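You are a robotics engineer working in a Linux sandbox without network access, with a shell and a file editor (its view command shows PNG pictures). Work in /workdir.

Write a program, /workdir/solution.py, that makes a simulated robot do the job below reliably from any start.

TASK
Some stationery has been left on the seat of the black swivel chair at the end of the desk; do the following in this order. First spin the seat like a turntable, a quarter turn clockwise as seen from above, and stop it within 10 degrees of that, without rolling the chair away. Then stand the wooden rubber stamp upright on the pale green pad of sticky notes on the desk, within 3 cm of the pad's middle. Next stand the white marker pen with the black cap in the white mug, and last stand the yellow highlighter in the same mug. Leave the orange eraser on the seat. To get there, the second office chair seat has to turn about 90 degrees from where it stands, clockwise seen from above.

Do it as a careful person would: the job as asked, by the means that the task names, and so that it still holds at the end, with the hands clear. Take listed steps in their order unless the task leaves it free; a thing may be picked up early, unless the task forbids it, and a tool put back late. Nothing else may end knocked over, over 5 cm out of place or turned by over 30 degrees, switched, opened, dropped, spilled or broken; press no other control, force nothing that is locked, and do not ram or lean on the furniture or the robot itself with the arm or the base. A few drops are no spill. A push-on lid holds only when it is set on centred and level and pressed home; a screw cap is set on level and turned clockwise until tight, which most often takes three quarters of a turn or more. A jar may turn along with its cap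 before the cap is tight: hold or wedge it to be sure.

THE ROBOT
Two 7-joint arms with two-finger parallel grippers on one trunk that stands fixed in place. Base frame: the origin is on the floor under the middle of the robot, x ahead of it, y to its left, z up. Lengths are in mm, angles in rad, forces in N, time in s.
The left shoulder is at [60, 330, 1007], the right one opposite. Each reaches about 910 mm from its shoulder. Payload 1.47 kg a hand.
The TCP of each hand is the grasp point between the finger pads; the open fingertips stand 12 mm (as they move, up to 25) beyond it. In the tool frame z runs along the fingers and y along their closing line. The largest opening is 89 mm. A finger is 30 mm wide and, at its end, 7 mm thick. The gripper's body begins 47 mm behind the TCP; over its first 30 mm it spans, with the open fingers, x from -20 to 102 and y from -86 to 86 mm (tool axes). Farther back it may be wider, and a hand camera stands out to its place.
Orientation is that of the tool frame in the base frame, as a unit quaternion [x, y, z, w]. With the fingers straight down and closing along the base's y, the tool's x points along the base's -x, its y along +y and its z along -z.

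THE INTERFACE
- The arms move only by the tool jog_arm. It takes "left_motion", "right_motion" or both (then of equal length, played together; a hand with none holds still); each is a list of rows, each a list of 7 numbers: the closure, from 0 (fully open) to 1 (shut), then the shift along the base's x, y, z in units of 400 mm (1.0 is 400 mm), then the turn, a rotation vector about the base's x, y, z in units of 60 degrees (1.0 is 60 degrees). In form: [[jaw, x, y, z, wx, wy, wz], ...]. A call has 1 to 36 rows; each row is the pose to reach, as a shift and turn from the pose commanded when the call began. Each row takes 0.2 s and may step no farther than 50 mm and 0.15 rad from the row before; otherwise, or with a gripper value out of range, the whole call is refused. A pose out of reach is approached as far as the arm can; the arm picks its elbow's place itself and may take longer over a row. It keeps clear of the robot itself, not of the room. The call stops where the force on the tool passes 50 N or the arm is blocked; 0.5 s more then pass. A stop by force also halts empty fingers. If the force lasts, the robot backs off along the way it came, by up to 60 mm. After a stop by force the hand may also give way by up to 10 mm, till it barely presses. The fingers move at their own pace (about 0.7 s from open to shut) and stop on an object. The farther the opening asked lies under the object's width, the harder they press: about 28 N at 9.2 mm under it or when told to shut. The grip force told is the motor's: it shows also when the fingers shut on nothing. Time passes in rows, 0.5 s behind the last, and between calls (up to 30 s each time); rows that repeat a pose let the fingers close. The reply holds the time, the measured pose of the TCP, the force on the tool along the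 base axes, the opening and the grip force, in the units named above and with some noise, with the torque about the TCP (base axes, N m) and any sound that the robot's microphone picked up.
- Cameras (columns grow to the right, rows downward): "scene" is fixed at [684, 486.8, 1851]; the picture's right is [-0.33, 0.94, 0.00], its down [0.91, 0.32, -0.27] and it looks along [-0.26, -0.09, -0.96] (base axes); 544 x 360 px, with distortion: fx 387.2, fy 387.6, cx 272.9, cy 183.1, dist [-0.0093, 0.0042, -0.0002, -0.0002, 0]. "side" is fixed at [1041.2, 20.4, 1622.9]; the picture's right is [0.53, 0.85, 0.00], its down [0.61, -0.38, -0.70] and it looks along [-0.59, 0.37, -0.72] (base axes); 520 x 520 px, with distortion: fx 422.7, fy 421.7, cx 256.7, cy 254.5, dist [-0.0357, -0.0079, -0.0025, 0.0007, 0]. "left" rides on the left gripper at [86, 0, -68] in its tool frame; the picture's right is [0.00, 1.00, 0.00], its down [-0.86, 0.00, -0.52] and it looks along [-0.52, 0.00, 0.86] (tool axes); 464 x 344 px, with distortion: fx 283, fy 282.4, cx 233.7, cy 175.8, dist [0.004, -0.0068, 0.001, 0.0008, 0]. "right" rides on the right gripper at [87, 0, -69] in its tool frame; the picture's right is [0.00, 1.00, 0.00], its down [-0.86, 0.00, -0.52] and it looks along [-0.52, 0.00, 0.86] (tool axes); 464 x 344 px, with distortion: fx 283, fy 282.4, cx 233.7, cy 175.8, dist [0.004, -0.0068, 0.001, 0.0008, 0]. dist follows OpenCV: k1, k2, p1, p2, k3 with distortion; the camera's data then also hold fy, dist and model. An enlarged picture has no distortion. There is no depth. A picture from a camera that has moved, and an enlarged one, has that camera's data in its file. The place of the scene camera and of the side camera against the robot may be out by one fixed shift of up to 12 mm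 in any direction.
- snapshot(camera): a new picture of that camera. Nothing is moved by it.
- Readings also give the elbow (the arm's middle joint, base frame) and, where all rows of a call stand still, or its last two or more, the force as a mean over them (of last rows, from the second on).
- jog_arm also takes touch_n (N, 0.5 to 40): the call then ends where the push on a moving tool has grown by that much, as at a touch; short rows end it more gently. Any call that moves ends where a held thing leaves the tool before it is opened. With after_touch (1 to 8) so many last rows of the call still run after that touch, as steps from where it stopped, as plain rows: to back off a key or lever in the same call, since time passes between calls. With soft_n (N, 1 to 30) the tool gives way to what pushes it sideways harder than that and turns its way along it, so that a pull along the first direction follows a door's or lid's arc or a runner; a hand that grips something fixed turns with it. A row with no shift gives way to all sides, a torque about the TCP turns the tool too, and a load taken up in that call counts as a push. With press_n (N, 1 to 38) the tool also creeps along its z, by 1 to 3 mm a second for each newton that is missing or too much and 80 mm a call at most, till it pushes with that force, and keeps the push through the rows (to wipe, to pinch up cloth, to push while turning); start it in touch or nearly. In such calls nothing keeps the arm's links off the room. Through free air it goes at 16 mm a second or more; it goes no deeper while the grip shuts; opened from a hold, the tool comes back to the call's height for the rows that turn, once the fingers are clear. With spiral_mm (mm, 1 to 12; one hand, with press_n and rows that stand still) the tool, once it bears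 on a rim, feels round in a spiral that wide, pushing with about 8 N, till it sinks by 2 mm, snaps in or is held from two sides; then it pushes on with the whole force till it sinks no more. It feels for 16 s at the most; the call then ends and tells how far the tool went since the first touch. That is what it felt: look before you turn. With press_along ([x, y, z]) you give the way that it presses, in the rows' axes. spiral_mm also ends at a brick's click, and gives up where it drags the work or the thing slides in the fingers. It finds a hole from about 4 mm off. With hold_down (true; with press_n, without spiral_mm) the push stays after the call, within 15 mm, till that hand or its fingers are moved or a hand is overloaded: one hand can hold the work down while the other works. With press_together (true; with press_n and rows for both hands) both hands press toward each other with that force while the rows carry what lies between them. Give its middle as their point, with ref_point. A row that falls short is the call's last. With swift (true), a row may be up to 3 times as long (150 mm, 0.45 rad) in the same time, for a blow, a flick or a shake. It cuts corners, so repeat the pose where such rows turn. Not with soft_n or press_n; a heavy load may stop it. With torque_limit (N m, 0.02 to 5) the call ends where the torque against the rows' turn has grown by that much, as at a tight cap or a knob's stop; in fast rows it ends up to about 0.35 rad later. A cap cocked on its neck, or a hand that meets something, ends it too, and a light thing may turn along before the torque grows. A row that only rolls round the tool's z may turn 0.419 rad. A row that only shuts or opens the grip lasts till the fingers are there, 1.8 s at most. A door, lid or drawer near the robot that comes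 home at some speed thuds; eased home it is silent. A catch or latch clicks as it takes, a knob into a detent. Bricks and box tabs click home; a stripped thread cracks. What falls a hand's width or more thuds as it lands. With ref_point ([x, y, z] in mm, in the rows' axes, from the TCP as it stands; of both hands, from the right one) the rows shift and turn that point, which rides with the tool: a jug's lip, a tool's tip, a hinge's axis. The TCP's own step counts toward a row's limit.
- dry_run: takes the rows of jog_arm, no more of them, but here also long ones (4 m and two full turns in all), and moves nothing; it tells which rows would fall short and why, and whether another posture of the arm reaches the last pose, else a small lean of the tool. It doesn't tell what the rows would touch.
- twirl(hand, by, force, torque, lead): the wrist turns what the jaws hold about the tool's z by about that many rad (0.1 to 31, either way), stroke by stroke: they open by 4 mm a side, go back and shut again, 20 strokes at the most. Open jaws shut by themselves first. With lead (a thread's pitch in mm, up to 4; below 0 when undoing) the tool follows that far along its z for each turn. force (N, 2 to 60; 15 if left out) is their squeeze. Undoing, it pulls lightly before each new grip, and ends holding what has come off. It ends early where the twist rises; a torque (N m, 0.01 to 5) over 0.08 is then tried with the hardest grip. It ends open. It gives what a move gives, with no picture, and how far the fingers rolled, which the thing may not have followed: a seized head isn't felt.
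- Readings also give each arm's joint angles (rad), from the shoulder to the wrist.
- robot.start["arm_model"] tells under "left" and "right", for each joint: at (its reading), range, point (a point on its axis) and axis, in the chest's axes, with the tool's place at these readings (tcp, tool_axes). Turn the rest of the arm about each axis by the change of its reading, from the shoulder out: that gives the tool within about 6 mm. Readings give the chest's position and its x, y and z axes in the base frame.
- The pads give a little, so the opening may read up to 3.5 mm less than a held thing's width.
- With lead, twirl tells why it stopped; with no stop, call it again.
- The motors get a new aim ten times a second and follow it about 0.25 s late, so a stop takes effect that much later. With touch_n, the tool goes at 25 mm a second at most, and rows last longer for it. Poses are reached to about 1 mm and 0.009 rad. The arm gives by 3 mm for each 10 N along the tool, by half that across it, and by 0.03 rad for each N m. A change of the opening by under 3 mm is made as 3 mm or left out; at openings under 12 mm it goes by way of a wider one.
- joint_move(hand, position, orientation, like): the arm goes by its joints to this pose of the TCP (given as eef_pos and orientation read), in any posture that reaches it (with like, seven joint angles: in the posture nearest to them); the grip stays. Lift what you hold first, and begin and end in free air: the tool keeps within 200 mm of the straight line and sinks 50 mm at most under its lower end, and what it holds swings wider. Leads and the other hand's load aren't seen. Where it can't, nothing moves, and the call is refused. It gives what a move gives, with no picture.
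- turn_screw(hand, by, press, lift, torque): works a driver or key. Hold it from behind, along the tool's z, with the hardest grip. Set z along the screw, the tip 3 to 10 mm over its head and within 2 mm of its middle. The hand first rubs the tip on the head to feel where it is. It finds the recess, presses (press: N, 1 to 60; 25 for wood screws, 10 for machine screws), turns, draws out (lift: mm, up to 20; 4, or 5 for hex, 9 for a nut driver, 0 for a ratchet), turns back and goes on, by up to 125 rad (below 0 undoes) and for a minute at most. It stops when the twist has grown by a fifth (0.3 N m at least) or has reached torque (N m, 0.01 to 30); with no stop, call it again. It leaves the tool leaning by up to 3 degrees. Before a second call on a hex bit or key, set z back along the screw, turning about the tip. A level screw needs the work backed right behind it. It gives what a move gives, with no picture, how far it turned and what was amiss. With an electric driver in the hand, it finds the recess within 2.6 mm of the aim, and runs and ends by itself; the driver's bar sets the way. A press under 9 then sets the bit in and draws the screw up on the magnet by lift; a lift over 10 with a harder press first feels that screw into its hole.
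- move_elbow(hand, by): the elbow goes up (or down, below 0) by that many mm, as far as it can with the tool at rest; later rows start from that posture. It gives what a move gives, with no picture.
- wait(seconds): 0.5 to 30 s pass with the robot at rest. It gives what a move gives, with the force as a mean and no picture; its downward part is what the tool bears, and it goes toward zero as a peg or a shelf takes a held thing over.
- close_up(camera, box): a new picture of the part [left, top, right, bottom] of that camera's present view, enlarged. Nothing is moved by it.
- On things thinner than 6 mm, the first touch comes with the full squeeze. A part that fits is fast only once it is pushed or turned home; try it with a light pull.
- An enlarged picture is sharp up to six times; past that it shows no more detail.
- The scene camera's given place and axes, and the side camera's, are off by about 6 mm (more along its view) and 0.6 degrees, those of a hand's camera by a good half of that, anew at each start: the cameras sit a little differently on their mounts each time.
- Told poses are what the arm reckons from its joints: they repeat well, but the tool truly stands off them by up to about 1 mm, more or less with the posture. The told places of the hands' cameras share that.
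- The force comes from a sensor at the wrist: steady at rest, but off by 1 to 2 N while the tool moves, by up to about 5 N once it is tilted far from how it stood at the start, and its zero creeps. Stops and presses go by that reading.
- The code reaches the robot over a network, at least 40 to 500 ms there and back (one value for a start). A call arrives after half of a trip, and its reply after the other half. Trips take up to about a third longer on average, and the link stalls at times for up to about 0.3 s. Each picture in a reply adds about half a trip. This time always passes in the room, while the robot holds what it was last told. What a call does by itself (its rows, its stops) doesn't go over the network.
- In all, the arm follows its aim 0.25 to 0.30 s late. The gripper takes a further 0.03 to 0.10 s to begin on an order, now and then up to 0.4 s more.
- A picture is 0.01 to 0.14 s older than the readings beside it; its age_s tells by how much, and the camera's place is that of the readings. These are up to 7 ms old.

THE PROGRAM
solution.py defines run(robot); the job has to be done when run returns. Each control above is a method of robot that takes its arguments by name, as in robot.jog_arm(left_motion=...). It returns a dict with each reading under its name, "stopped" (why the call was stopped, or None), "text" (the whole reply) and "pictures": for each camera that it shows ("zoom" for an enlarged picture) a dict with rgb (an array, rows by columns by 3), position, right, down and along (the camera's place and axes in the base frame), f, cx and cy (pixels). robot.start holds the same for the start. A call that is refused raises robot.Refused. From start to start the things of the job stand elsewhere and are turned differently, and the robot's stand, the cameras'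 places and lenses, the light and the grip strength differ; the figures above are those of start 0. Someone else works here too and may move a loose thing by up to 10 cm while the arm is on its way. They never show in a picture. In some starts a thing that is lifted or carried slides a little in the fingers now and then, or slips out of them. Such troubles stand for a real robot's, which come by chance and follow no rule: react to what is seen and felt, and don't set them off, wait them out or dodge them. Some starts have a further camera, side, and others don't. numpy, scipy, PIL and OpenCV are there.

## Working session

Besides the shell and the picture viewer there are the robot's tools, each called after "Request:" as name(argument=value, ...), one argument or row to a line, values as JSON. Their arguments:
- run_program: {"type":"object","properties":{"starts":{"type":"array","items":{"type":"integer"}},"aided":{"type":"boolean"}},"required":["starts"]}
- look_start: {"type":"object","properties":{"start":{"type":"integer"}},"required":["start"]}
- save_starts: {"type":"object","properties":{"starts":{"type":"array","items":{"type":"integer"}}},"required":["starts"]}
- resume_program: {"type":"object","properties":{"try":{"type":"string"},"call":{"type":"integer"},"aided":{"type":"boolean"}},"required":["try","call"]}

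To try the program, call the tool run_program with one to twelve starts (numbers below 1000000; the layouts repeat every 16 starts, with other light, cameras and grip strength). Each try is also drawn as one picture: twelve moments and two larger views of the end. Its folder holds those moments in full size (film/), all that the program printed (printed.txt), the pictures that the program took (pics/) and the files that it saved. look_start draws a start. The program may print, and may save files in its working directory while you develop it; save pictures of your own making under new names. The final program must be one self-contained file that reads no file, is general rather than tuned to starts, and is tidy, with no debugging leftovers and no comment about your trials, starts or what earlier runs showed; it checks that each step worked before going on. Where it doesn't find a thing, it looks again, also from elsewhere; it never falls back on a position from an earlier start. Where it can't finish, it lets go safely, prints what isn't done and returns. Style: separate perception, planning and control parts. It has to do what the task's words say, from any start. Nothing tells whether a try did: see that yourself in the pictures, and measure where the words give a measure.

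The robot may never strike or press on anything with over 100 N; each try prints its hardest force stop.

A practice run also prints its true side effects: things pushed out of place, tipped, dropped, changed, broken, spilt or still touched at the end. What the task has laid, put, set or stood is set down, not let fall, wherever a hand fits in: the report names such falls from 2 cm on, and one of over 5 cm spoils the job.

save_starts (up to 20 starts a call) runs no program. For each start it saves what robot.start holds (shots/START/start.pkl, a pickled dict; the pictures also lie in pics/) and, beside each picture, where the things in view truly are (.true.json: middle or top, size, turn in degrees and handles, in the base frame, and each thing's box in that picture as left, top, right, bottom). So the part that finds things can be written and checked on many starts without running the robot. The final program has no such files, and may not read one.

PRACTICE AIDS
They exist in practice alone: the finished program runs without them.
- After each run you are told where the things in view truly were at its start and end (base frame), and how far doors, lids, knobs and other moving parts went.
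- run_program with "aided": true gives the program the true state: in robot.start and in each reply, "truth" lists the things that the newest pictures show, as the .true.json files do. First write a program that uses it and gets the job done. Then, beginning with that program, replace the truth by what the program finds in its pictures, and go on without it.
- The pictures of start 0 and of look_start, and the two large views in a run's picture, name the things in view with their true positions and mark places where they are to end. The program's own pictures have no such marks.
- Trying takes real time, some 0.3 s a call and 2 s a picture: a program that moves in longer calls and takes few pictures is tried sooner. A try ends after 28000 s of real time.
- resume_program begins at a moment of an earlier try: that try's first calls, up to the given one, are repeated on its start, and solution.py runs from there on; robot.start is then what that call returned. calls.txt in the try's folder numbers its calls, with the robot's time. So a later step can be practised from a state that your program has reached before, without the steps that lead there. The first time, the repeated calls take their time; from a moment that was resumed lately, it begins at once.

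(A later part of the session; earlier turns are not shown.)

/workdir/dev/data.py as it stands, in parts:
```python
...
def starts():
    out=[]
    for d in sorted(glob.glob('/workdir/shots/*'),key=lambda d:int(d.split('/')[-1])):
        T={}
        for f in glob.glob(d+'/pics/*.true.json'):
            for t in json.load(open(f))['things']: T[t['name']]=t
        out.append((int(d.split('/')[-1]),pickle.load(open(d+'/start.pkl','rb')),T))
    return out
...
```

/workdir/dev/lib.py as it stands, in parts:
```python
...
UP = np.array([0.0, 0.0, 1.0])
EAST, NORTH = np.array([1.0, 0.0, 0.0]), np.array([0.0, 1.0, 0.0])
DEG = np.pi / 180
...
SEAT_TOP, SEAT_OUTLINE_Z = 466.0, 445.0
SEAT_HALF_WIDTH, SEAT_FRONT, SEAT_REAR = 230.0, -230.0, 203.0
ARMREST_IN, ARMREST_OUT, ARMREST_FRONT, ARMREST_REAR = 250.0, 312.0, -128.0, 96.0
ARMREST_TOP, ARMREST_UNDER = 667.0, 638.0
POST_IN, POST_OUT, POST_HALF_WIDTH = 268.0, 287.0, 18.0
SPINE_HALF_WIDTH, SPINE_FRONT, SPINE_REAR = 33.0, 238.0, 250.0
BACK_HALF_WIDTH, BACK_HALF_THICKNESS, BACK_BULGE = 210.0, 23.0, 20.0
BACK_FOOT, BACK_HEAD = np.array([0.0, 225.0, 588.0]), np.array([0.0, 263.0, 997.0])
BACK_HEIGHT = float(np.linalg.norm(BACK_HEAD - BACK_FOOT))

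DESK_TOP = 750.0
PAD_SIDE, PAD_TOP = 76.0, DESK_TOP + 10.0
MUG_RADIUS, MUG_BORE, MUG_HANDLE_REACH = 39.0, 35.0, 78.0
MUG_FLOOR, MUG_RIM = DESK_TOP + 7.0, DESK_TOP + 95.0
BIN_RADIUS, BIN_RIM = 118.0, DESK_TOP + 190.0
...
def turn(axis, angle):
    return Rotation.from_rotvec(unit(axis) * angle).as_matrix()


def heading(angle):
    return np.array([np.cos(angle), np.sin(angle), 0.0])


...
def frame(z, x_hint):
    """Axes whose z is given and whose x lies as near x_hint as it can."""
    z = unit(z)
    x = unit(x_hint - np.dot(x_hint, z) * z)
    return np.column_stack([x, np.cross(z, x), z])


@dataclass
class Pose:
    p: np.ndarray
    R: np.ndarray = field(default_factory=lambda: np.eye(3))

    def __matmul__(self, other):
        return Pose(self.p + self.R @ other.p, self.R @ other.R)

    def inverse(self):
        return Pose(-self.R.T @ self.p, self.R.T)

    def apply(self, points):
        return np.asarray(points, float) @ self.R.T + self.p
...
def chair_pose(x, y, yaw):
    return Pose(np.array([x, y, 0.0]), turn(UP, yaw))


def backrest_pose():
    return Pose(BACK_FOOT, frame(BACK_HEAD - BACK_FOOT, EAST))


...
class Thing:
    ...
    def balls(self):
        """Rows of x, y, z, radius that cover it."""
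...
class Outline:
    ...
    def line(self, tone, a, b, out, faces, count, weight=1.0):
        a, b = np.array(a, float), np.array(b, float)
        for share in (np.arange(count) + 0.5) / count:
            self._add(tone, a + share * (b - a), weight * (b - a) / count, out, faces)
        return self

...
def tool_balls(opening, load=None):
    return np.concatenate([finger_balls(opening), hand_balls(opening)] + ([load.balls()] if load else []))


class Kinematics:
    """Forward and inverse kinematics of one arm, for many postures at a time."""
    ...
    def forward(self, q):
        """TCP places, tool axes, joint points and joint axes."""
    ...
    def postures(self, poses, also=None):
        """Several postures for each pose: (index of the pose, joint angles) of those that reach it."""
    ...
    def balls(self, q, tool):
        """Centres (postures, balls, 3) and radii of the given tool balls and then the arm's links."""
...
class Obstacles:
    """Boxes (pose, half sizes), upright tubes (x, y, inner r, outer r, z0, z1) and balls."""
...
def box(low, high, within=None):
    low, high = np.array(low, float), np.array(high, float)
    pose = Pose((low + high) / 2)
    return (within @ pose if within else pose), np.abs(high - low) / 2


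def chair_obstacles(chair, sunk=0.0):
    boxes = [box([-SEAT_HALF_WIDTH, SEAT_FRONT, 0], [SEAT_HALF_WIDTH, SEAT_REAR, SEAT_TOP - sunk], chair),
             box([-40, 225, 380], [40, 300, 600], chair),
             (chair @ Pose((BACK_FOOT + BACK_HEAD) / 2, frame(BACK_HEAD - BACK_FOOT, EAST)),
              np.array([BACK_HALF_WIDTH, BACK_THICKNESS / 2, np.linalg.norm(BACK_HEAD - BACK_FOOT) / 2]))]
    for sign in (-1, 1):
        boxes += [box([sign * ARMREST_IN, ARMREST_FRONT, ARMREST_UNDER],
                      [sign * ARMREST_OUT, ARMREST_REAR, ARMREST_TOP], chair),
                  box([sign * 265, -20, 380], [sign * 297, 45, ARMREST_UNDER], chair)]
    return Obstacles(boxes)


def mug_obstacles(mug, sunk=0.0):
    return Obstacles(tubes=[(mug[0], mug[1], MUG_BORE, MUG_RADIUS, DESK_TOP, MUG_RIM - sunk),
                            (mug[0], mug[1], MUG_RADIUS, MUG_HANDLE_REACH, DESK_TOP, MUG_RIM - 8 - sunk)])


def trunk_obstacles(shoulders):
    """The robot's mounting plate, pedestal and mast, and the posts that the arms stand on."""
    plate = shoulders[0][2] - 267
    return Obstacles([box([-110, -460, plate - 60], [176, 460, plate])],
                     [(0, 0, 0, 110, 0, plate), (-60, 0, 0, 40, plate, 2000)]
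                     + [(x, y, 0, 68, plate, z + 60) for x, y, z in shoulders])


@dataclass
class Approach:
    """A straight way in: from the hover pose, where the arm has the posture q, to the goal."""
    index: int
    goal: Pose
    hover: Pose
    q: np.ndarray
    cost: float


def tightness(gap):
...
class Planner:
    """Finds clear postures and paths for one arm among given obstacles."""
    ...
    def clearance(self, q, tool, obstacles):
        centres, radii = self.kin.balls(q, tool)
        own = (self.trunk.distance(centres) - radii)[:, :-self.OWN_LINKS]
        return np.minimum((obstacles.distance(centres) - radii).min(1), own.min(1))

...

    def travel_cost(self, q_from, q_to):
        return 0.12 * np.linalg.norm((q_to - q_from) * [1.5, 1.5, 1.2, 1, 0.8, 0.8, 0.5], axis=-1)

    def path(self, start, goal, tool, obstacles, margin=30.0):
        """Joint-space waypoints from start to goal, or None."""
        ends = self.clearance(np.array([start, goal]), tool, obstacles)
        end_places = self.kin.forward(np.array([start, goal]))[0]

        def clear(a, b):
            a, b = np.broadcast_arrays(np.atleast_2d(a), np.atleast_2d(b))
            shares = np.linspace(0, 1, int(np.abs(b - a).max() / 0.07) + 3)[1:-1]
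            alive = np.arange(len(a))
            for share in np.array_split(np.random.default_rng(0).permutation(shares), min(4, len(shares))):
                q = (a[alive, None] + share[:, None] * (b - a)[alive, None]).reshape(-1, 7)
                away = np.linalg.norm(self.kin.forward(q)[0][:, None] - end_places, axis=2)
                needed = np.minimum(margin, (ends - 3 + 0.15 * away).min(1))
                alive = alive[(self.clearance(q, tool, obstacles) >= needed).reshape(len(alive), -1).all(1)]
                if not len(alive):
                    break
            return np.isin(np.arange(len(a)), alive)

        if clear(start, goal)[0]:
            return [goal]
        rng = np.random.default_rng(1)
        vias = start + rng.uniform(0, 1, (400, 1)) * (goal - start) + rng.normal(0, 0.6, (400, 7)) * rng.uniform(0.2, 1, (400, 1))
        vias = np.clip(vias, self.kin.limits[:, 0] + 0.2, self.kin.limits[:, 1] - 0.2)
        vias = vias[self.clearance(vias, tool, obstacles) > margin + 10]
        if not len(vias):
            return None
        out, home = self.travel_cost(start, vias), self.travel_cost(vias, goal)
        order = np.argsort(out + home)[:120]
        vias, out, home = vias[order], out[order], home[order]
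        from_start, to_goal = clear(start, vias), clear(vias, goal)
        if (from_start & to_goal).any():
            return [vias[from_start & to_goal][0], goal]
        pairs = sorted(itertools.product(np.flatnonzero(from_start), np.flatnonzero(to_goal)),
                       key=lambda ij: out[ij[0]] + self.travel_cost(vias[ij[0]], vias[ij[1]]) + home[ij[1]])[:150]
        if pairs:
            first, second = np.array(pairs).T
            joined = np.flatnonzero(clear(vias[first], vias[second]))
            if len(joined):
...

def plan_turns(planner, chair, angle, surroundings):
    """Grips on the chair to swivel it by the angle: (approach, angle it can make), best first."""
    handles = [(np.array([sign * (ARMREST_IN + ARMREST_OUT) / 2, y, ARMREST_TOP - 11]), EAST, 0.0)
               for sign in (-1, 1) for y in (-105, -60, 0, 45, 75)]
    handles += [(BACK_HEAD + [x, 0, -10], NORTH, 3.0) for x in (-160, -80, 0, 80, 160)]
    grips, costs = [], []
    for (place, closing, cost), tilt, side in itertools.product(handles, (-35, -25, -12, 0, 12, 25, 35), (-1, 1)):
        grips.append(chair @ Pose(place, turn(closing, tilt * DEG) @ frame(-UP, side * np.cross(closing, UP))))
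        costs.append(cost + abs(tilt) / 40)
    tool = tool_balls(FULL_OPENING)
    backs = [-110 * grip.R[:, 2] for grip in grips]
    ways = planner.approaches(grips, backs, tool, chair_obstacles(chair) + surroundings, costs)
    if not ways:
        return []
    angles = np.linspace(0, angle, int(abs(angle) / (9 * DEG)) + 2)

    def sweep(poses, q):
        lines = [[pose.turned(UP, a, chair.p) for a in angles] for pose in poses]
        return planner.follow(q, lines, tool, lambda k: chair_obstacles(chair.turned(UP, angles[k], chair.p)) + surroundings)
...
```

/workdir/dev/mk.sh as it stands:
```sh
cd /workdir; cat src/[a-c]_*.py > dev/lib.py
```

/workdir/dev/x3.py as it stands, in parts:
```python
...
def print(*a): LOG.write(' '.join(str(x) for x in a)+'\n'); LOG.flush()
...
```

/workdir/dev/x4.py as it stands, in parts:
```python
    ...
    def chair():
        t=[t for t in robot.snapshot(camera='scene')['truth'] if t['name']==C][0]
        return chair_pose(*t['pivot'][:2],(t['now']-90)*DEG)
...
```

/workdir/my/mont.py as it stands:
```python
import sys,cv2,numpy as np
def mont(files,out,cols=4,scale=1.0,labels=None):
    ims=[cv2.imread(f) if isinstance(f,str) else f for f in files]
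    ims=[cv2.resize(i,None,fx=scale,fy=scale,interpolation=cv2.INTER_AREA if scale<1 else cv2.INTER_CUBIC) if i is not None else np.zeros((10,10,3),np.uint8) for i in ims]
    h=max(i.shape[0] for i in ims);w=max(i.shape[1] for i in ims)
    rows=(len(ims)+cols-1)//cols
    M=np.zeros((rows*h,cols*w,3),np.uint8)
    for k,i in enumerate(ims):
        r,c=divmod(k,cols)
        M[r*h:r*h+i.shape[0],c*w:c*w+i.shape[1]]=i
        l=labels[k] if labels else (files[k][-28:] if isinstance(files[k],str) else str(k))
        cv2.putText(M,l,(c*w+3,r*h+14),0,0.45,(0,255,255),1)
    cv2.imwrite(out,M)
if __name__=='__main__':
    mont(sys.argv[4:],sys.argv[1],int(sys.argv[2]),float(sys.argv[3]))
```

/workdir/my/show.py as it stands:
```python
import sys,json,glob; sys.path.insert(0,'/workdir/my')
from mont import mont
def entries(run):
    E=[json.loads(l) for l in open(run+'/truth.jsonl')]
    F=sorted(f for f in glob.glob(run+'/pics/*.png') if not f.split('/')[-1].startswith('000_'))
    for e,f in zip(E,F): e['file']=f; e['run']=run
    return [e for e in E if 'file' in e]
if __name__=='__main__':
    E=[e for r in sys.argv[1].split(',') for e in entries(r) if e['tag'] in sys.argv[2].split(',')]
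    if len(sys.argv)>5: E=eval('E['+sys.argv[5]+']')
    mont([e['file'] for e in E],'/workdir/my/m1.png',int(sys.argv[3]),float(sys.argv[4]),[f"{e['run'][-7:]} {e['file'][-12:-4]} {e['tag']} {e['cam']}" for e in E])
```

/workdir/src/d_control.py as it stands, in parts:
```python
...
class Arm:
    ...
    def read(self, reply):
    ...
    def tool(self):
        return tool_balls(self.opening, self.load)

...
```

View /workdir/start0/pics/000_scene.png

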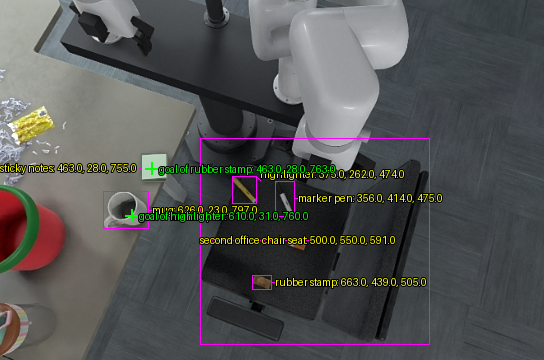

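View /workdir/start0/pics/000_side.png

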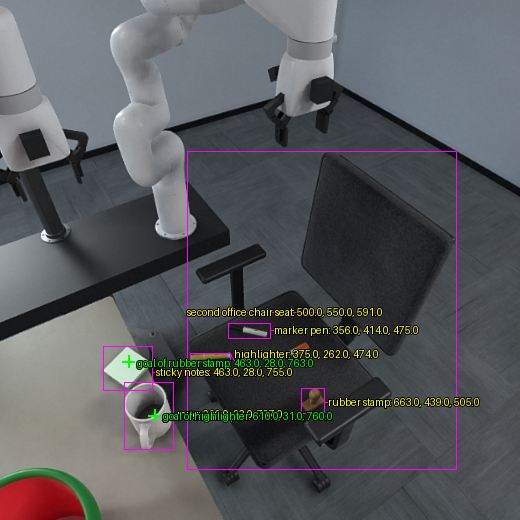

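```bash
cd /workdir && python3 my/show.py runs/008_start105 hover,near,gripped,lifted 5 0.8 && cp my/m1.png my/m2.png && python3 my/show.py runs/008_start105 over,low,down,placed 7 0.6; cat runs/008_start105/log.txt | cut -c1-230; head -30 runs/008_start105/calls.txt | cut -c1-200
```

```text
turn force [0.9 2.1 0.2] 59.5
seat 0.1
rubber stamp slant 20 Grasp(flipped=False, slant=20, closing=3.839724354387525, roll=0.0) moved 0.0
   touched False grip 31.2 [ 0.3 -0.4 -0.1] [ 0.1 -0.3  0. ]
    gripped n 44 open 31.2 off [-1.1  0.7 -0.5] {'centre': [602.0, 255.0, 505.0], 'size': [62.0, 32.0, 78.0], 'yaw': -180.0, 'tilt': 0, 'foot_top_z': [466.0, 544.0]}
    lifted n 46 open 31.2 off [-0.6  0.6 -0.3] {'centre': [588.0, 271.0, 623.0], 'size': [62.0, 32.0, 78.0], 'yaw': 180.0, 'tilt': 0, 'foot_top_z': [584.0, 662.0]}
    over n 52 open 31.2 off [-1.2  0.3  0.6] {'centre': [551.0, -35.0, 858.0], 'size': [62.0, 32.0, 78.0], 'yaw': -167.0, 'tilt': 0, 'foot_top_z': [819.0, 897.0]}
    low n 54 open 31.2 off [-1.2 -0.4  0.5] {'centre': [550.0, -36.0, 818.0], 'size': [62.0, 32.0, 78.0], 'yaw': -167.0, 'tilt': 0, 'foot_top_z': [779.0, 857.0]}
   target off [0. 0. 0.]
    down n 56 open 31.2 off [-1.4  0.3  0.1] {'centre': [550.0, -36.0, 799.0], 'size': [62.0, 32.0, 78.0], 'yaw': -167.0, 'tilt': 0, 'foot_top_z': [760.0, 838.0]}
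   touch True [ 0.2 -0.4  0.6] [ 0.  -0.4 -0.1]
   placed {'centre': [550.0, -36.0, 799.0], 'size': [62.0, 32.0, 78.0], 'yaw': -167.0, 'tilt': 0, 'foot_top_z': [760.0, 838.0]} [-1.  0. 39.] seat 0.1
marker pen slant 80 Grasp(flipped=False, slant=80, closing=0.0, roll=0.0) moved 0.0
   touched False grip 20.0 [ 0.4 -0.4  0.5] [-0.2 -0.3 -0.1]
    gripped n 83 open 20.0 off [0.4 0.4 0.5] {'centre': [415.0, 587.0, 475.0], 'size': [135.0, 20.0, 18.0], 'yaw': -168.0, 'tilt': 0, 'foot_top_z': [466.0, 484.0]}
    lifted n 85 open 20.0 off [0.9 0.2 0.3] {'centre': [403.0, 585.0, 594.0], 'size': [135.0, 20.0, 18.0], 'yaw': -168.0, 'tilt': 0, 'foot_top_z': [585.0, 603.0]}
    over n 92 open 20.0 off [-1.3 -0.3  0.5] {'centre': [452.0, -198.0, 948.0], 'size': [135.0, 20.0, 18.0], 'yaw': -37.0, 'tilt': 79, 'foot_top_z': [880.0, 1016.0]}
    low n 94 open 20.0 off [-1.6 -0.3  0.4] {'centre': [451.0, -200.0, 893.0], 'size': [135.0, 20.0, 18.0], 'yaw': -37.0, 'tilt': 79, 'foot_top_z': [825.0, 961.0]}
   target off [0. 0. 0.]
    down n 96 open 20.0 off [-1.5 -0.2  0. ] {'centre': [451.0, -199.0, 825.0], 'size': [135.0, 20.0, 18.0], 'yaw': -37.0, 'tilt': 79, 'foot_top_z': [757.0, 893.0]}
   touch True [ 0.1 -0.   2.1] [-1.1 -0.8  0. ]
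   placed {'centre': [456.0, -204.0, 824.0], 'size': [135.0, 20.0, 18.0], 'yaw': -40.0, 'tilt': 73, 'foot_top_z': [756.0, 891.0]} [ 14.9 -12.7  66. ] seat 0.1
highlighter slant 90 Grasp(flipped=True, slant=90, closing=0.0, roll=0.0) moved 0.0
   touched False grip 15.6 [-0.7  0.   0. ] [-0.3 -0.   0. ]
    gripped n 122 open 15.6 off [0.6 0.5 0.6] {'centre': [553.0, 519.0, 474.0], 'size': [122.0, 17.0, 17.0], 'yaw': -143.0, 'tilt': 0, 'foot_top_z': [466.0, 483.0]}
    lifted n 124 open 15.6 off [ 1.2 -0.4  0.5] {'centre': [554.0, 520.0, 594.0], 'size': [122.0, 17.0, 17.0], 'yaw': -143.0, 'tilt': 1, 'foot_top_z': [586.0, 603.0]}
   no path
   no path
    over n 131 open 15.6 off [ 2.5 -2.5 -2.1] {'centre': [460.0, -190.0, 943.0], 'size': [122.0, 17.0, 17.0], 'yaw': 114.0, 'tilt': 79, 'foot_top_z': [881.0, 1004.0]}
    low n 133 open 15.6 off [ 0.3 -0.4 -0.8] {'centre': [459.0, -192.0, 892.0], 'size': [122.0, 17.0, 17.0], 'yaw': 114.0, 'tilt': 79, 'foot_top_z': [831.0, 954.0]}
   target off [0. 0. 0.]
    down n 135 open 15.6 off [ 1.2 -0.6 -0.6] {'centre': [459.0, -191.0, 819.0], 'size': [122.0, 17.0, 17.0], 'yaw': 115.0, 'tilt': 79, 'foot_top_z': [757.0, 880.0]}
   touch True [-0.1  0.7 -0.2] [-1.7  0.2  0.6]
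   placed {'centre': [462.0, -195.0, 817.0], 'size': [122.0, 17.0, 17.0], 'yaw': 116.0, 'tilt': 74, 'foot_top_z': [756.0, 879.0]} [20.9 -2.7 59. ] seat 0.1
1 0.1 s close_up
2 0.4 s close_up
3 0.7 s close_up
4 0.9 s close_up
5 5.3 s joint_move
6 7.4 s joint_move
7 9.1 s joint_move
8 9.3 s snapshot
9 12.1 s jog_arm
10 13.9 s jog_arm
11 16.1 s jog_arm
12 18.2 s jog_arm
13 20.4 s jog_arm
14 22.5 s jog_arm
15 24.6 s jog_arm
16 26.7 s jog_arm
17 28.8 s jog_arm
18 30.9 s jog_arm
19 32.0 s jog_arm
20 33.9 s jog_arm
21 34.1 s snapshot
22 34.4 s snapshot
23 35.5 s jog_arm
24 38.1 s joint_move
25 39.8 s joint_move
26 41.5 s joint_move
27 41.7 s snapshot
28 42.0 s close_up
29 45.4 s joint_move
30 47.9 s joint_move
```

View /workdir/my/m2.png

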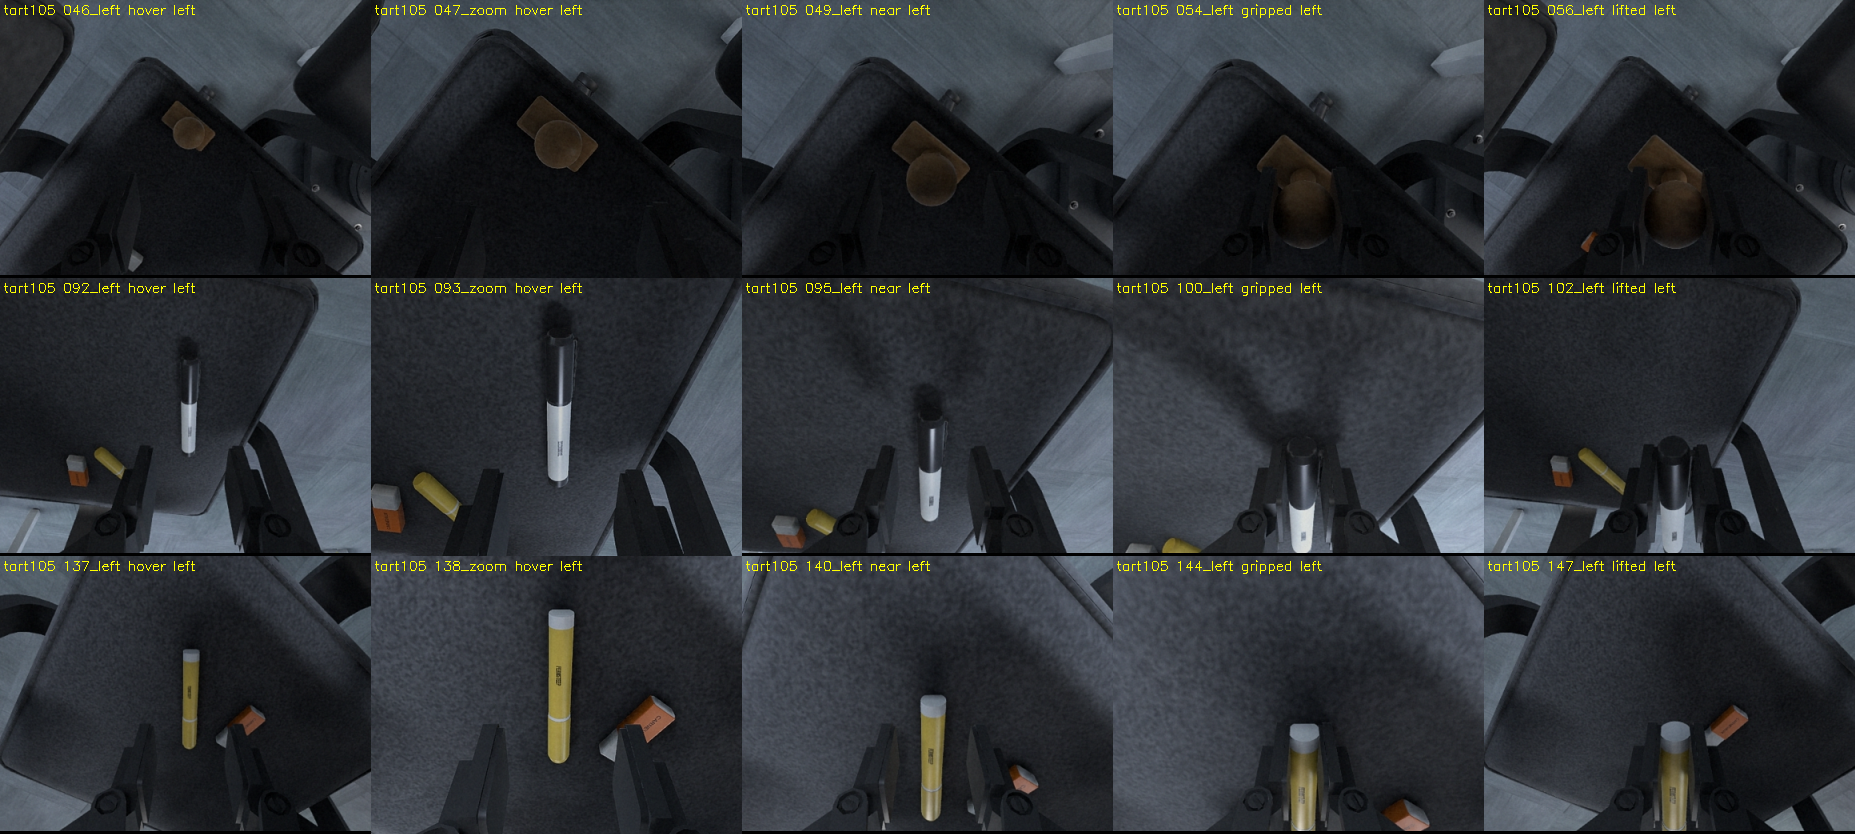

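View /workdir/my/m1.png

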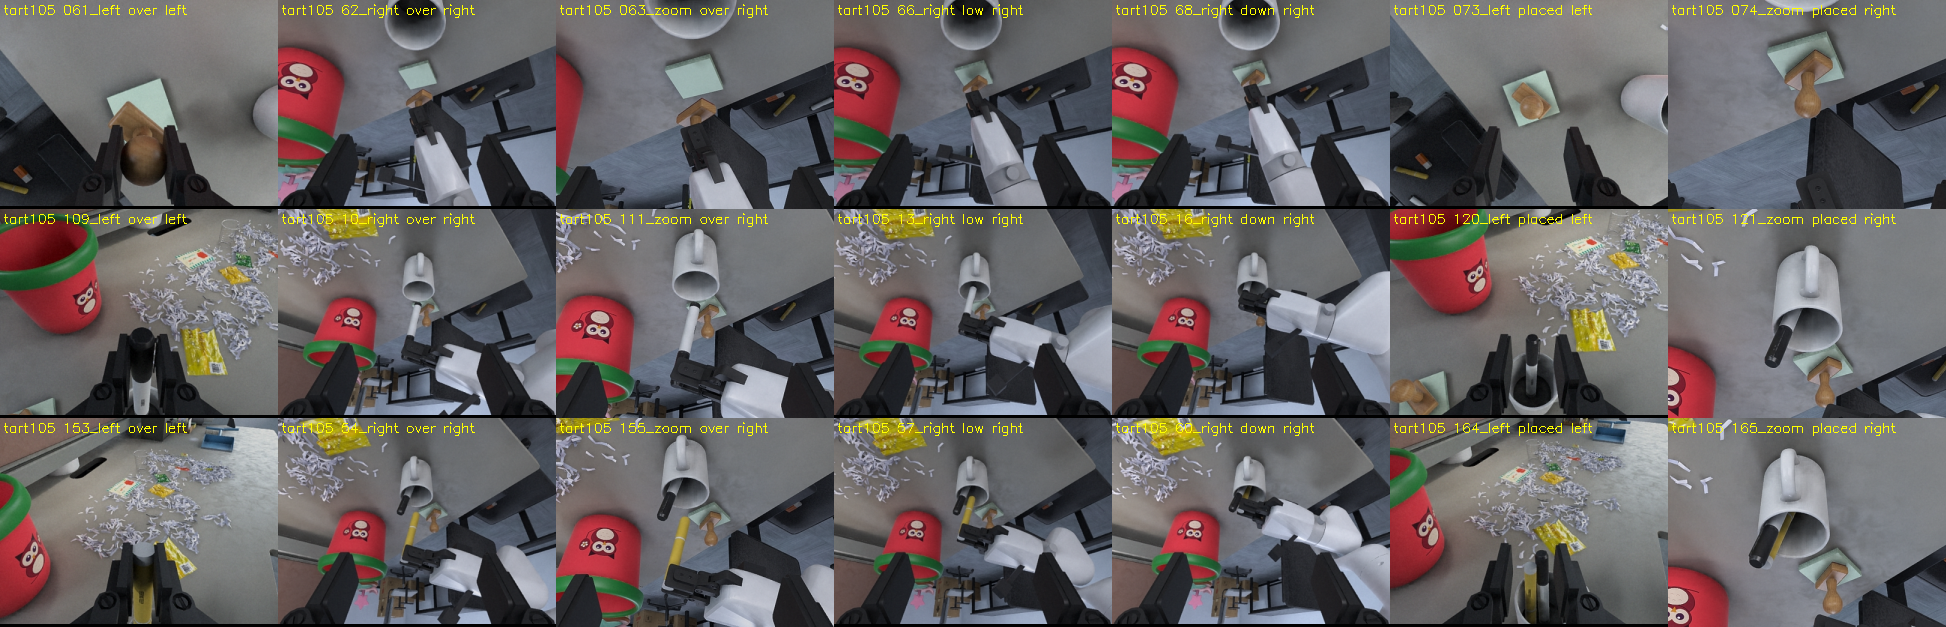

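```bash
cd /workdir/dev && sh mk.sh; cd /workdir/dev; cat > t16.py <<'E'
from lib import *
from data import *
ims=[];lab=[]
for s,d,T in starts():
    if s>15: continue
    pv=np.array(T['second office chair seat']['pivot'])[:2]; c=pv+[-266,-383]
    m=(np.array(T['mug']['centre'])-19*heading(T['mug']['yaw']*DEG))[:2]; p=np.array(T['sticky notes']['centre'])[:2]
    print(s,pv,'pad',p,p-c,'mug',m.round(),(m-c).round(),T['mug']['yaw'],'chest',d['chest position'],'L',np.round(d['left_eef_pos']),'R',np.round(d['right_eef_pos']))
    if s in (0,2,4,13,7,9): ims+= [d['pictures'][k]['rgb'][...,::-1].copy() for k in ('scene','right')]; lab+=[f'{s} scene',f'{s} right']
mont(ims,'../my/m1.png',4,.9,lab)
print(d.keys())
K=Kinematics(d,'left'); print(K.limits.T, K.points, K.tool.p)
E
python3 t16.py
```

```text
0 [500. 450.] pad [463.  28.] [229. -39.] mug [609.  32.] [375. -35.] -27.0 chest [0.2, -0.0, 1007.0] L [ 445.  489. 1201.] R [ 319.   31. 1177.]
1 [500. 450.] pad [ 347. -170.] [ 113. -237.] mug [ 591. -162.] [ 357. -229.] -143.0 chest [-0.1, -0.1, 1006.9] L [ 296.  425. 1206.] R [ 319.   31. 1176.]
2 [600. 250.] pad [ 475. -328.] [ 141. -195.] mug [ 723. -189.] [389. -56.] -79.0 chest [0.1, -0.1, 1007.1] L [ 316.  231. 1238.] R [ 312.  -69. 1239.]
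3 [500. 450.] pad [315.  19.] [ 81. -48.] mug [ 434. -139.] [ 200. -206.] -106.0 chest [-0.0, 0.1, 1007.1] L [ 302.  351. 1236.] R [ 392.    8. 1177.]
4 [500. 400.] pad [ 364. -304.] [ 130. -321.] mug [ 598. -238.] [ 364. -255.] 79.0 chest [0.0, -0.1, 1007.0] L [ 258.  384. 1276.] R [ 318.   30. 1177.]
5 [500. 450.] pad [389. -74.] [ 155. -141.] mug [562. -56.] [ 328. -123.] -67.0 chest [-0.1, 0.1, 1007.0] L [ 376.  516. 1238.] R [ 320.    8. 1248.]
6 [500. 450.] pad [ 389. -201.] [ 155. -268.] mug [ 591. -122.] [ 357. -189.] 119.0 chest [-0.1, -0.1, 1007.0] L [ 350.  444. 1234.] R [ 317.   49. 1178.]
7 [500. 450.] pad [ 360. -171.] [ 126. -238.] mug [464.  19.] [230. -48.] 19.0 chest [0.0, 0.0, 1006.9] L [ 260.  384. 1219.] R [ 317.   50. 1177.]
8 [500. 450.] pad [ 424. -174.] [ 190. -241.] mug [561. -27.] [327. -94.] -44.0 chest [-0.0, 0.2, 1007.1] L [ 264.  289. 1291.] R [ 319.   35. 1177.]
9 [500. 450.] pad [551. -36.] [ 317. -103.] mug [ 441. -191.] [ 207. -258.] -138.0 chest [-0.0, -0.1, 1007.1] L [ 307.  453. 1212.] R [ 320.   18. 1202.]
10 [500. 450.] pad [ 337. -120.] [ 103. -187.] mug [ 512. -126.] [ 278. -193.] 98.0 chest [0.1, -0.1, 1007.2] L [ 265.  288. 1234.] R [ 318.   31. 1177.]
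11 [500. 400.] pad [ 486. -230.] [ 252. -247.] mug [652. -72.] [418. -89.] 22.0 chest [0.1, -0.1, 1006.8] L [ 262.  291. 1294.] R [ 320.    5. 1224.]
12 [500. 450.] pad [ 350. -227.] [ 116. -294.] mug [ 556. -130.] [ 322. -197.] -109.0 chest [0.0, -0.2, 1007.0] L [ 258.  384. 1242.] R [ 319.   33. 1177.]
13 [600. 250.] pad [ 462. -327.] [ 128. -194.] mug [ 652. -424.] [ 318. -291.] 158.0 chest [-0.1, 0.2, 1007.1] L [ 395.  242. 1226.] R [ 308.  -86. 1282.]
14 [600. 250.] pad [ 457. -397.] [ 123. -264.] mug [ 477. -284.] [ 143. -151.] 13.0 chest [-0.1, 0.0, 1006.9] L [ 336.  201. 1257.] R [ 319.  -27. 1177.]
15 [500. 450.] pad [329.   1.] [ 95. -66.] mug [ 576. -148.] [ 342. -215.] -68.0 chest [0.0, 0.0, 1006.9] L [ 251.  300. 1293.] R [ 321.    1. 1230.]
dict_keys(['stopped', 'text', 'time', 'left_eef_pos', 'left_orientation', 'left_force', 'left_wrist_torque', 'left_opening', 'left_grasp_force', 'left_joint angles', 'left_elbow', 'right_eef_pos', 'right_orientation', 'right_force', 'right_wrist_torque', 'right_opening', 'right_grasp_force', 'right_joint angles', 'right_elbow', 'chest position', 'chest axes', 'pictures', 'arm_model'])
[[-3.05 -2.02 -3.05 -0.05 -3.05 -1.66 -3.05]
 [ 3.05  2.06  3.05  3.16  3.05  3.11  3.05]] [[  60.07  330.09 1006.9 ]
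 [  60.07  330.09 1006.9 ]
 [  30.21  539.79 1209.3 ]
 [  58.1   510.99 1243.3 ]
 [ 243.76  322.15 1473.9 ]
 [ 243.76  322.15 1473.9 ]
 [ 290.95  262.34 1377.1 ]] [ 291.05  261.94 1227.3 ]
```

View /workdir/my/m1.png

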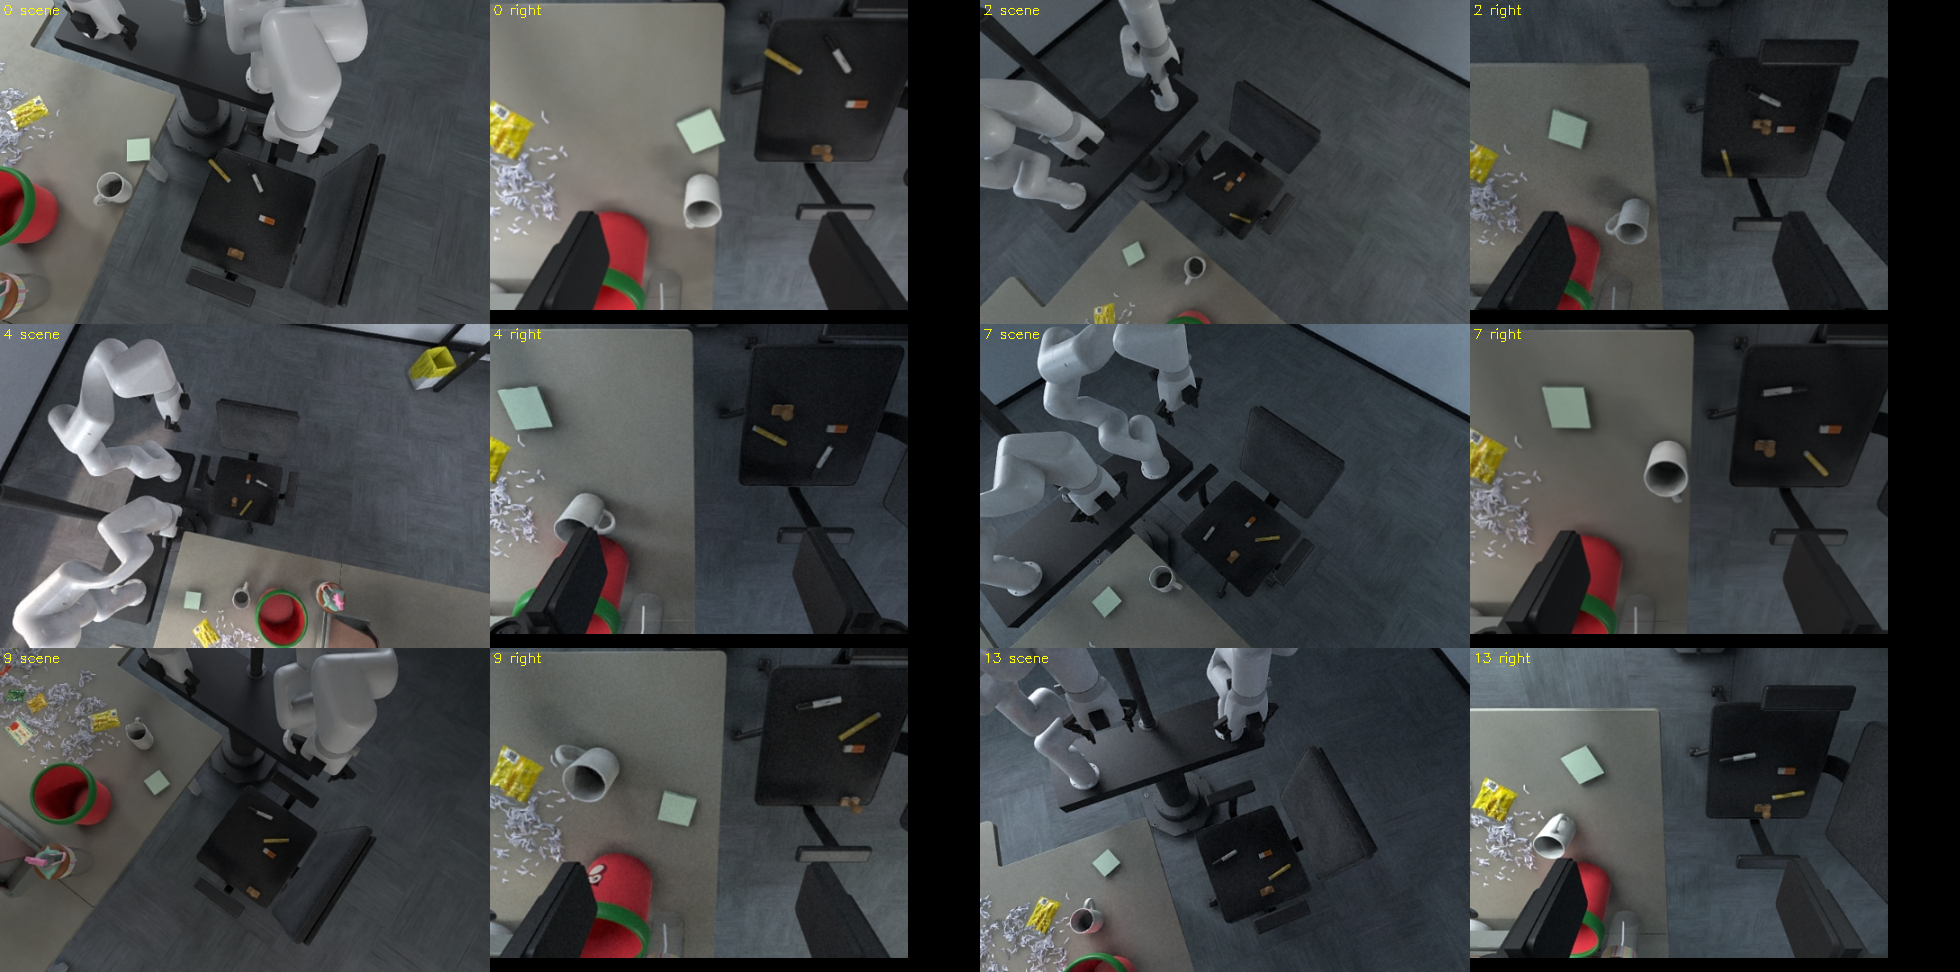

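```bash
cd /workdir && python3 - <<'E'
import re
s=open('src/c_planning.py').read()
a=s.index('def chair_obstacles'); b=s.index('def trunk_obstacles')
s=s[:a]+'''def chair_obstacles(chair, sunk=0.0):
    boxes = [box([-SEAT_HALF_WIDTH, SEAT_FRONT, 0], [SEAT_HALF_WIDTH, SEAT_REAR, SEAT_TOP - sunk], chair),
             box([-SPINE_HALF_WIDTH - 7, SPINE_FRONT - 13, 380], [SPINE_HALF_WIDTH + 7, SPINE_REAR + 50, 600], chair),
             box([-BACK_HALF_WIDTH - 12, -BACK_HALF_THICKNESS - BACK_BULGE - 4, -15],
                 [BACK_HALF_WIDTH + 12, BACK_HALF_THICKNESS + 25, BACK_HEIGHT + 15], chair @ backrest_pose())]
    for side in (-1, 1):
        boxes += [box([side * ARMREST_IN, ARMREST_FRONT, ARMREST_UNDER], [side * ARMREST_OUT, ARMREST_REAR, ARMREST_TOP], chair),
                  box([side * (POST_IN - 5), -POST_HALF_WIDTH - 5, 380], [side * (POST_OUT + 5), POST_HALF_WIDTH + 5, ARMREST_UNDER], chair)]
    return Obstacles(boxes)


def desk_obstacles(desk, sunk=0.0):
    """The desk. Beyond its near end, where the job is done, things of unknown height may stand."""
    return Obstacles([box([0, -2000, -DESK_TOP], [2000, 0, -sunk], desk), box([0, -2000, 0], [2000, -DESK_END - 250, 280], desk),
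                      box([DESK_END + 200, -2000, 0], [2000, 0, 280], desk)])


def mug_obstacles(mug):
    return Obstacles(tubes=[(mug[0], mug[1], MUG_BORE, MUG_RADIUS, DESK_TOP, MUG_RIM),
                            (mug[0], mug[1], MUG_RADIUS, MUG_HANDLE_REACH, DESK_TOP, MUG_RIM - 12)])


def room_obstacles(room, without=None, sunk=0.0):
    """All that stands in the room but one thing. The seat and the desk top count as so much lower."""
    if room.chair is None or room.desk is None:
        return Obstacles([box([200, -2000, 0], [2000, 2000, BACK_HEAD[2] + 50])])
    obstacles = chair_obstacles(room.chair, sunk) + desk_obstacles(room.desk, sunk)
    if room.mug is not None:
        obstacles += mug_obstacles(room.mug)
    if room.bin is not None:
        obstacles += Obstacles(tubes=[(room.bin[0], room.bin[1], 0, BIN_RADIUS + 8, DESK_TOP, BIN_RIM + 15)])
    return obstacles + Obstacles(balls=[thing.balls() for name, thing in room.things.items() if name != without])


'''+s[b:]
a=s.index('    def travel_cost'); b=s.index('def plan_turns')
s=s[:a]+'''    def travel_cost(self, q_from, q_to):
        return joint_distance(q_from, q_to) / 3500

    def path(self, start, goal, tool, obstacles, margin=30.0):
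        """Joint-space waypoints from start to goal, or None. Two random trees grow till they meet."""
        ends = np.array([start, goal])
        end_gaps, end_places = self.clearance(ends, tool, obstacles), self.kin.forward(ends)[0]

        def advance(a, b):
            """The share of each line from a to b that keeps the margin, which narrows toward tight ends."""
            shares = np.linspace(0, 1, int(joint_distance(a, b).max() / 30) + 2)
            done = np.zeros(len(a))
            going = np.arange(len(a))
            for first in range(1, len(shares), 8):
                part = shares[first:first + 8]
                q = (a[going, None] + part[:, None] * (b - a)[going, None]).reshape(-1, 7)
                away = np.linalg.norm(self.kin.forward(q)[0][:, None] - end_places, axis=2)
                needed = np.minimum(margin, (end_gaps - 3 + 0.1 * away).min(1))
                count = np.cumprod((self.clearance(q, tool, obstacles) >= needed).reshape(len(going), -1), 1).sum(1)
                done[going] = shares[first - 1 + count]
                going = going[count == len(part)]
                if not len(going):
                    break
            return done

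        if advance(ends[:1], ends[1:])[0] == 1:
            return [goal]
        rng, trees = np.random.default_rng(0), [Tree(start), Tree(goal)]
        for attempt in range(24):
            growing, other = trees[attempt % 2], trees[1 - attempt % 2]
            aims = growing.nodes[rng.integers(len(growing.nodes), size=40)]
            aims = aims + rng.uniform(0, 0.5, (40, 1)) * (other.nodes[0] - aims) + rng.normal(size=(40, 7)) * rng.uniform(0.1, 0.5, (40, 1))
            aims = np.clip(aims, self.kin.limits[:, 0] + 0.15, self.kin.limits[:, 1] - 0.15)
            fresh, _ = growing.extend(aims, advance)
            if len(fresh):
                met, source = other.extend(growing.nodes[fresh], advance, whole=True)
                if len(met):
                    chains = [(growing.chain(fresh[k]) + other.chain(m)[::-1])[::1 - 2 * (attempt % 2)] for m, k in zip(met, source)]
                    return straightened(np.array(min(chains, key=lambda c: joint_distance(np.array(c[1:]), np.array(c[:-1])).sum())), advance)
        return None


def joint_distance(a, b):
    """About how far the arm's parts move between two postures."""
    return np.linalg.norm((a - b) * [750, 750, 550, 500, 300, 300, 150], axis=-1)


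class Tree:
    """Postures, each joined to its parent by a clear line."""

    def __init__(self, root):
        self.nodes, self.parents = root[None], [None]

    def extend(self, aims, advance, whole=False):
        """Grow toward the aims. Gives the new nodes (with whole, those that arrived) and their aims' numbers."""
        parents = joint_distance(aims[:, None], self.nodes).argmin(1)
        origins = self.nodes[parents]
        shares = advance(origins, aims)
        grown = np.flatnonzero(shares > 0.15)
        numbers = len(self.nodes) + np.arange(len(grown))
        self.nodes = np.concatenate([self.nodes, (origins + shares[:, None] * (aims - origins))[grown]])
        self.parents += list(parents[grown])
        wanted = shares[grown] >= whole
        return numbers[wanted], grown[wanted]

    def chain(self, number):
        """The postures from the root to a node."""
        return [] if number is None else self.chain(self.parents[number]) + [self.nodes[number]]


def straightened(chain, advance):
    """The waypoints after the first, without those that a clear line can skip."""
    waypoints = []
    while len(chain) > 1:
        clear = advance(np.repeat(chain[:1], len(chain) - 1, 0), chain[1:]) == 1
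        chain = chain[1 + np.flatnonzero(clear).max(initial=0):]
        waypoints.append(chain[0])
    return waypoints


'''+s[b:]
s=s.replace('''    handles = [(np.array([sign * (ARMREST_IN + ARMREST_OUT) / 2, y, ARMREST_TOP - 11]), EAST, 0.0)
               for sign in (-1, 1) for y in (-105, -60, 0, 45, 75)]
    handles += [(BACK_HEAD + [x, 0, -10], NORTH, 3.0) for x in (-160, -80, 0, 80, 160)]
    grips, costs = [], []
    for (place, closing, cost), tilt, side in itertools.product(handles, (-35, -25, -12, 0, 12, 25, 35), (-1, 1)):
        grips.append(chair @ Pose(place, turn(closing, tilt * DEG) @ frame(-UP, side * np.cross(closing, UP))))
        costs.append(cost + abs(tilt) / 40)
''','''    grips, costs = [], []
    for side, y, tilt, facing in itertools.product((-1, 1), (-100, -60, 0, 40, 70), (-35, -25, -12, 0, 12, 25, 35), (-1, 1)):
        place = np.array([side * (ARMREST_IN + ARMREST_OUT) / 2, y, ARMREST_TOP - 11])
        grips.append(chair @ Pose(place, turn(EAST, tilt * DEG) @ frame(-UP, facing * NORTH)))
        costs.append(abs(tilt) / 40)
''').replace('"""Grips on the chair to swivel it by the angle','"""Grips on an armrest to swivel the seat by the angle')
open('src/c_planning.py','w').write(s)
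s=open('src/a_common.py').read()
s=s.replace("DESK_TOP = 750.0\n","DESK_TOP, DESK_END = 750.0, 480.0  # its end reaches so far from the corner by the chair\n")
s+='''

@dataclass
class Room:
    """Where things were last seen. The desk's pose is that of its corner by the chair."""
    chair: Pose = None
    desk: Pose = None
    bin: np.ndarray = None
    pad: np.ndarray = None
    mug: np.ndarray = None
    things: dict = field(default_factory=dict)
'''
open('src/a_common.py','w').write(s)
E
cd dev; sh mk.sh; cd /workdir/dev; cat > t10.py <<'E'
from lib import *
from data import *
import time
for s,d,T in starts():
    if s not in (107,11,4,124,113,2,13,0,8): continue
    K={k:Kinematics(d,k) for k in('left','right')}; P=Planner(K['left'],trunk_obstacles([k.shoulder for k in K.values()]))
    pv=T['second office chair seat']['pivot']; c=chair_pose(pv[0],pv[1],0); tool=tool_balls(89)
    C,r=K['right'].balls(np.array(d['right_joint angles']),tool); other=Obstacles(balls=[np.column_stack([C[0],r])[r>low] for low in (0,30,55)])
    desk=desk_obstacles(Pose(np.array([pv[0]-266,pv[1]-383,750.])))
    t=time.time();W=plan_turns(P,c,-90*DEG,desk+other); q0=np.array(d['left_joint angles']); ob=chair_obstacles(c)+desk+other
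    print(s,P.clearance(q0[None],tool,ob),len(W),round(time.time()-t,2))
    for w,m in W[:3]:
        t=time.time(); p=P.path(q0,w.q,tool,ob); print('  ',round(m/DEG),round(w.cost,1),w.goal.p.round(),w.goal.R[:,2],P.clearance(w.q[None],tool,ob),p and len(p),round(time.time()-t,2),p and round(joint_distance(np.array([q0]+p[:-1]),np.array(p)).sum()/joint_distance(q0,w.q),2))
E
python3 t10.py
```

```text
0 [216.28] 38 0.37
   -90 0.5 [219. 520. 656.] [ 0.   -0.21 -0.98] [35.] 3 0.25 2.09
   -90 0.5 [219. 520. 656.] [ 0.   -0.21 -0.98] [35.] 3 0.27 1.99
   -90 0.6 [219. 520. 656.] [ 0.   -0.21 -0.98] [35.] 3 0.25 1.98
2 [113.18] 176 1.05
   -90 0.2 [319. 150. 656.] [ 0.  0. -1.] [69.8] 1 0.01 1.0
   -90 0.2 [319. 150. 656.] [ 0.  0. -1.] [69.75] 1 0.01 1.0
   -90 0.3 [319. 190. 656.] [ 0.  0. -1.] [52.08] 1 0.01 1.0
4 [114.41] 0 0.2
8 [114.33] 38 0.38
   -90 0.5 [219. 520. 656.] [ 0.   -0.21 -0.98] [35.] 2 0.34 1.27
   -90 0.5 [219. 520. 656.] [ 0.   -0.21 -0.98] [35.] 2 0.36 1.23
   -90 0.6 [219. 520. 656.] [ 0.   -0.21 -0.98] [35.] 2 0.31 1.22
11 [126.69] 0 0.2
13 [170.74] 177 1.04
   -90 0.2 [319. 150. 656.] [ 0.  0. -1.] [70.16] 1 0.01 1.0
   -90 0.2 [319. 150. 656.] [ 0.  0. -1.] [70.12] 1 0.01 1.0
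   -90 0.3 [319. 190. 656.] [ 0.  0. -1.] [52.5] 1 0.01 1.0
107 [175.8] 0 0.2
113 [70.54] 38 0.36
   -90 0.5 [219. 520. 656.] [ 0.   -0.21 -0.98] [35.] 2 0.19 1.19
   -90 0.5 [219. 520. 656.] [ 0.   -0.21 -0.98] [35.] 2 0.19 1.18
   -90 0.6 [219. 520. 656.] [ 0.   -0.21 -0.98] [35.] 2 0.21 1.15
124 [181.1] 38 0.36
   -90 0.5 [219. 520. 656.] [ 0.   -0.21 -0.98] [35.] 2 0.2 1.18
   -90 0.5 [219. 520. 656.] [ 0.   -0.21 -0.98] [35.] 2 0.19 1.23
   -90 0.6 [219. 520. 656.] [ 0.   -0.21 -0.98] [35.] 2 0.24 1.11
```

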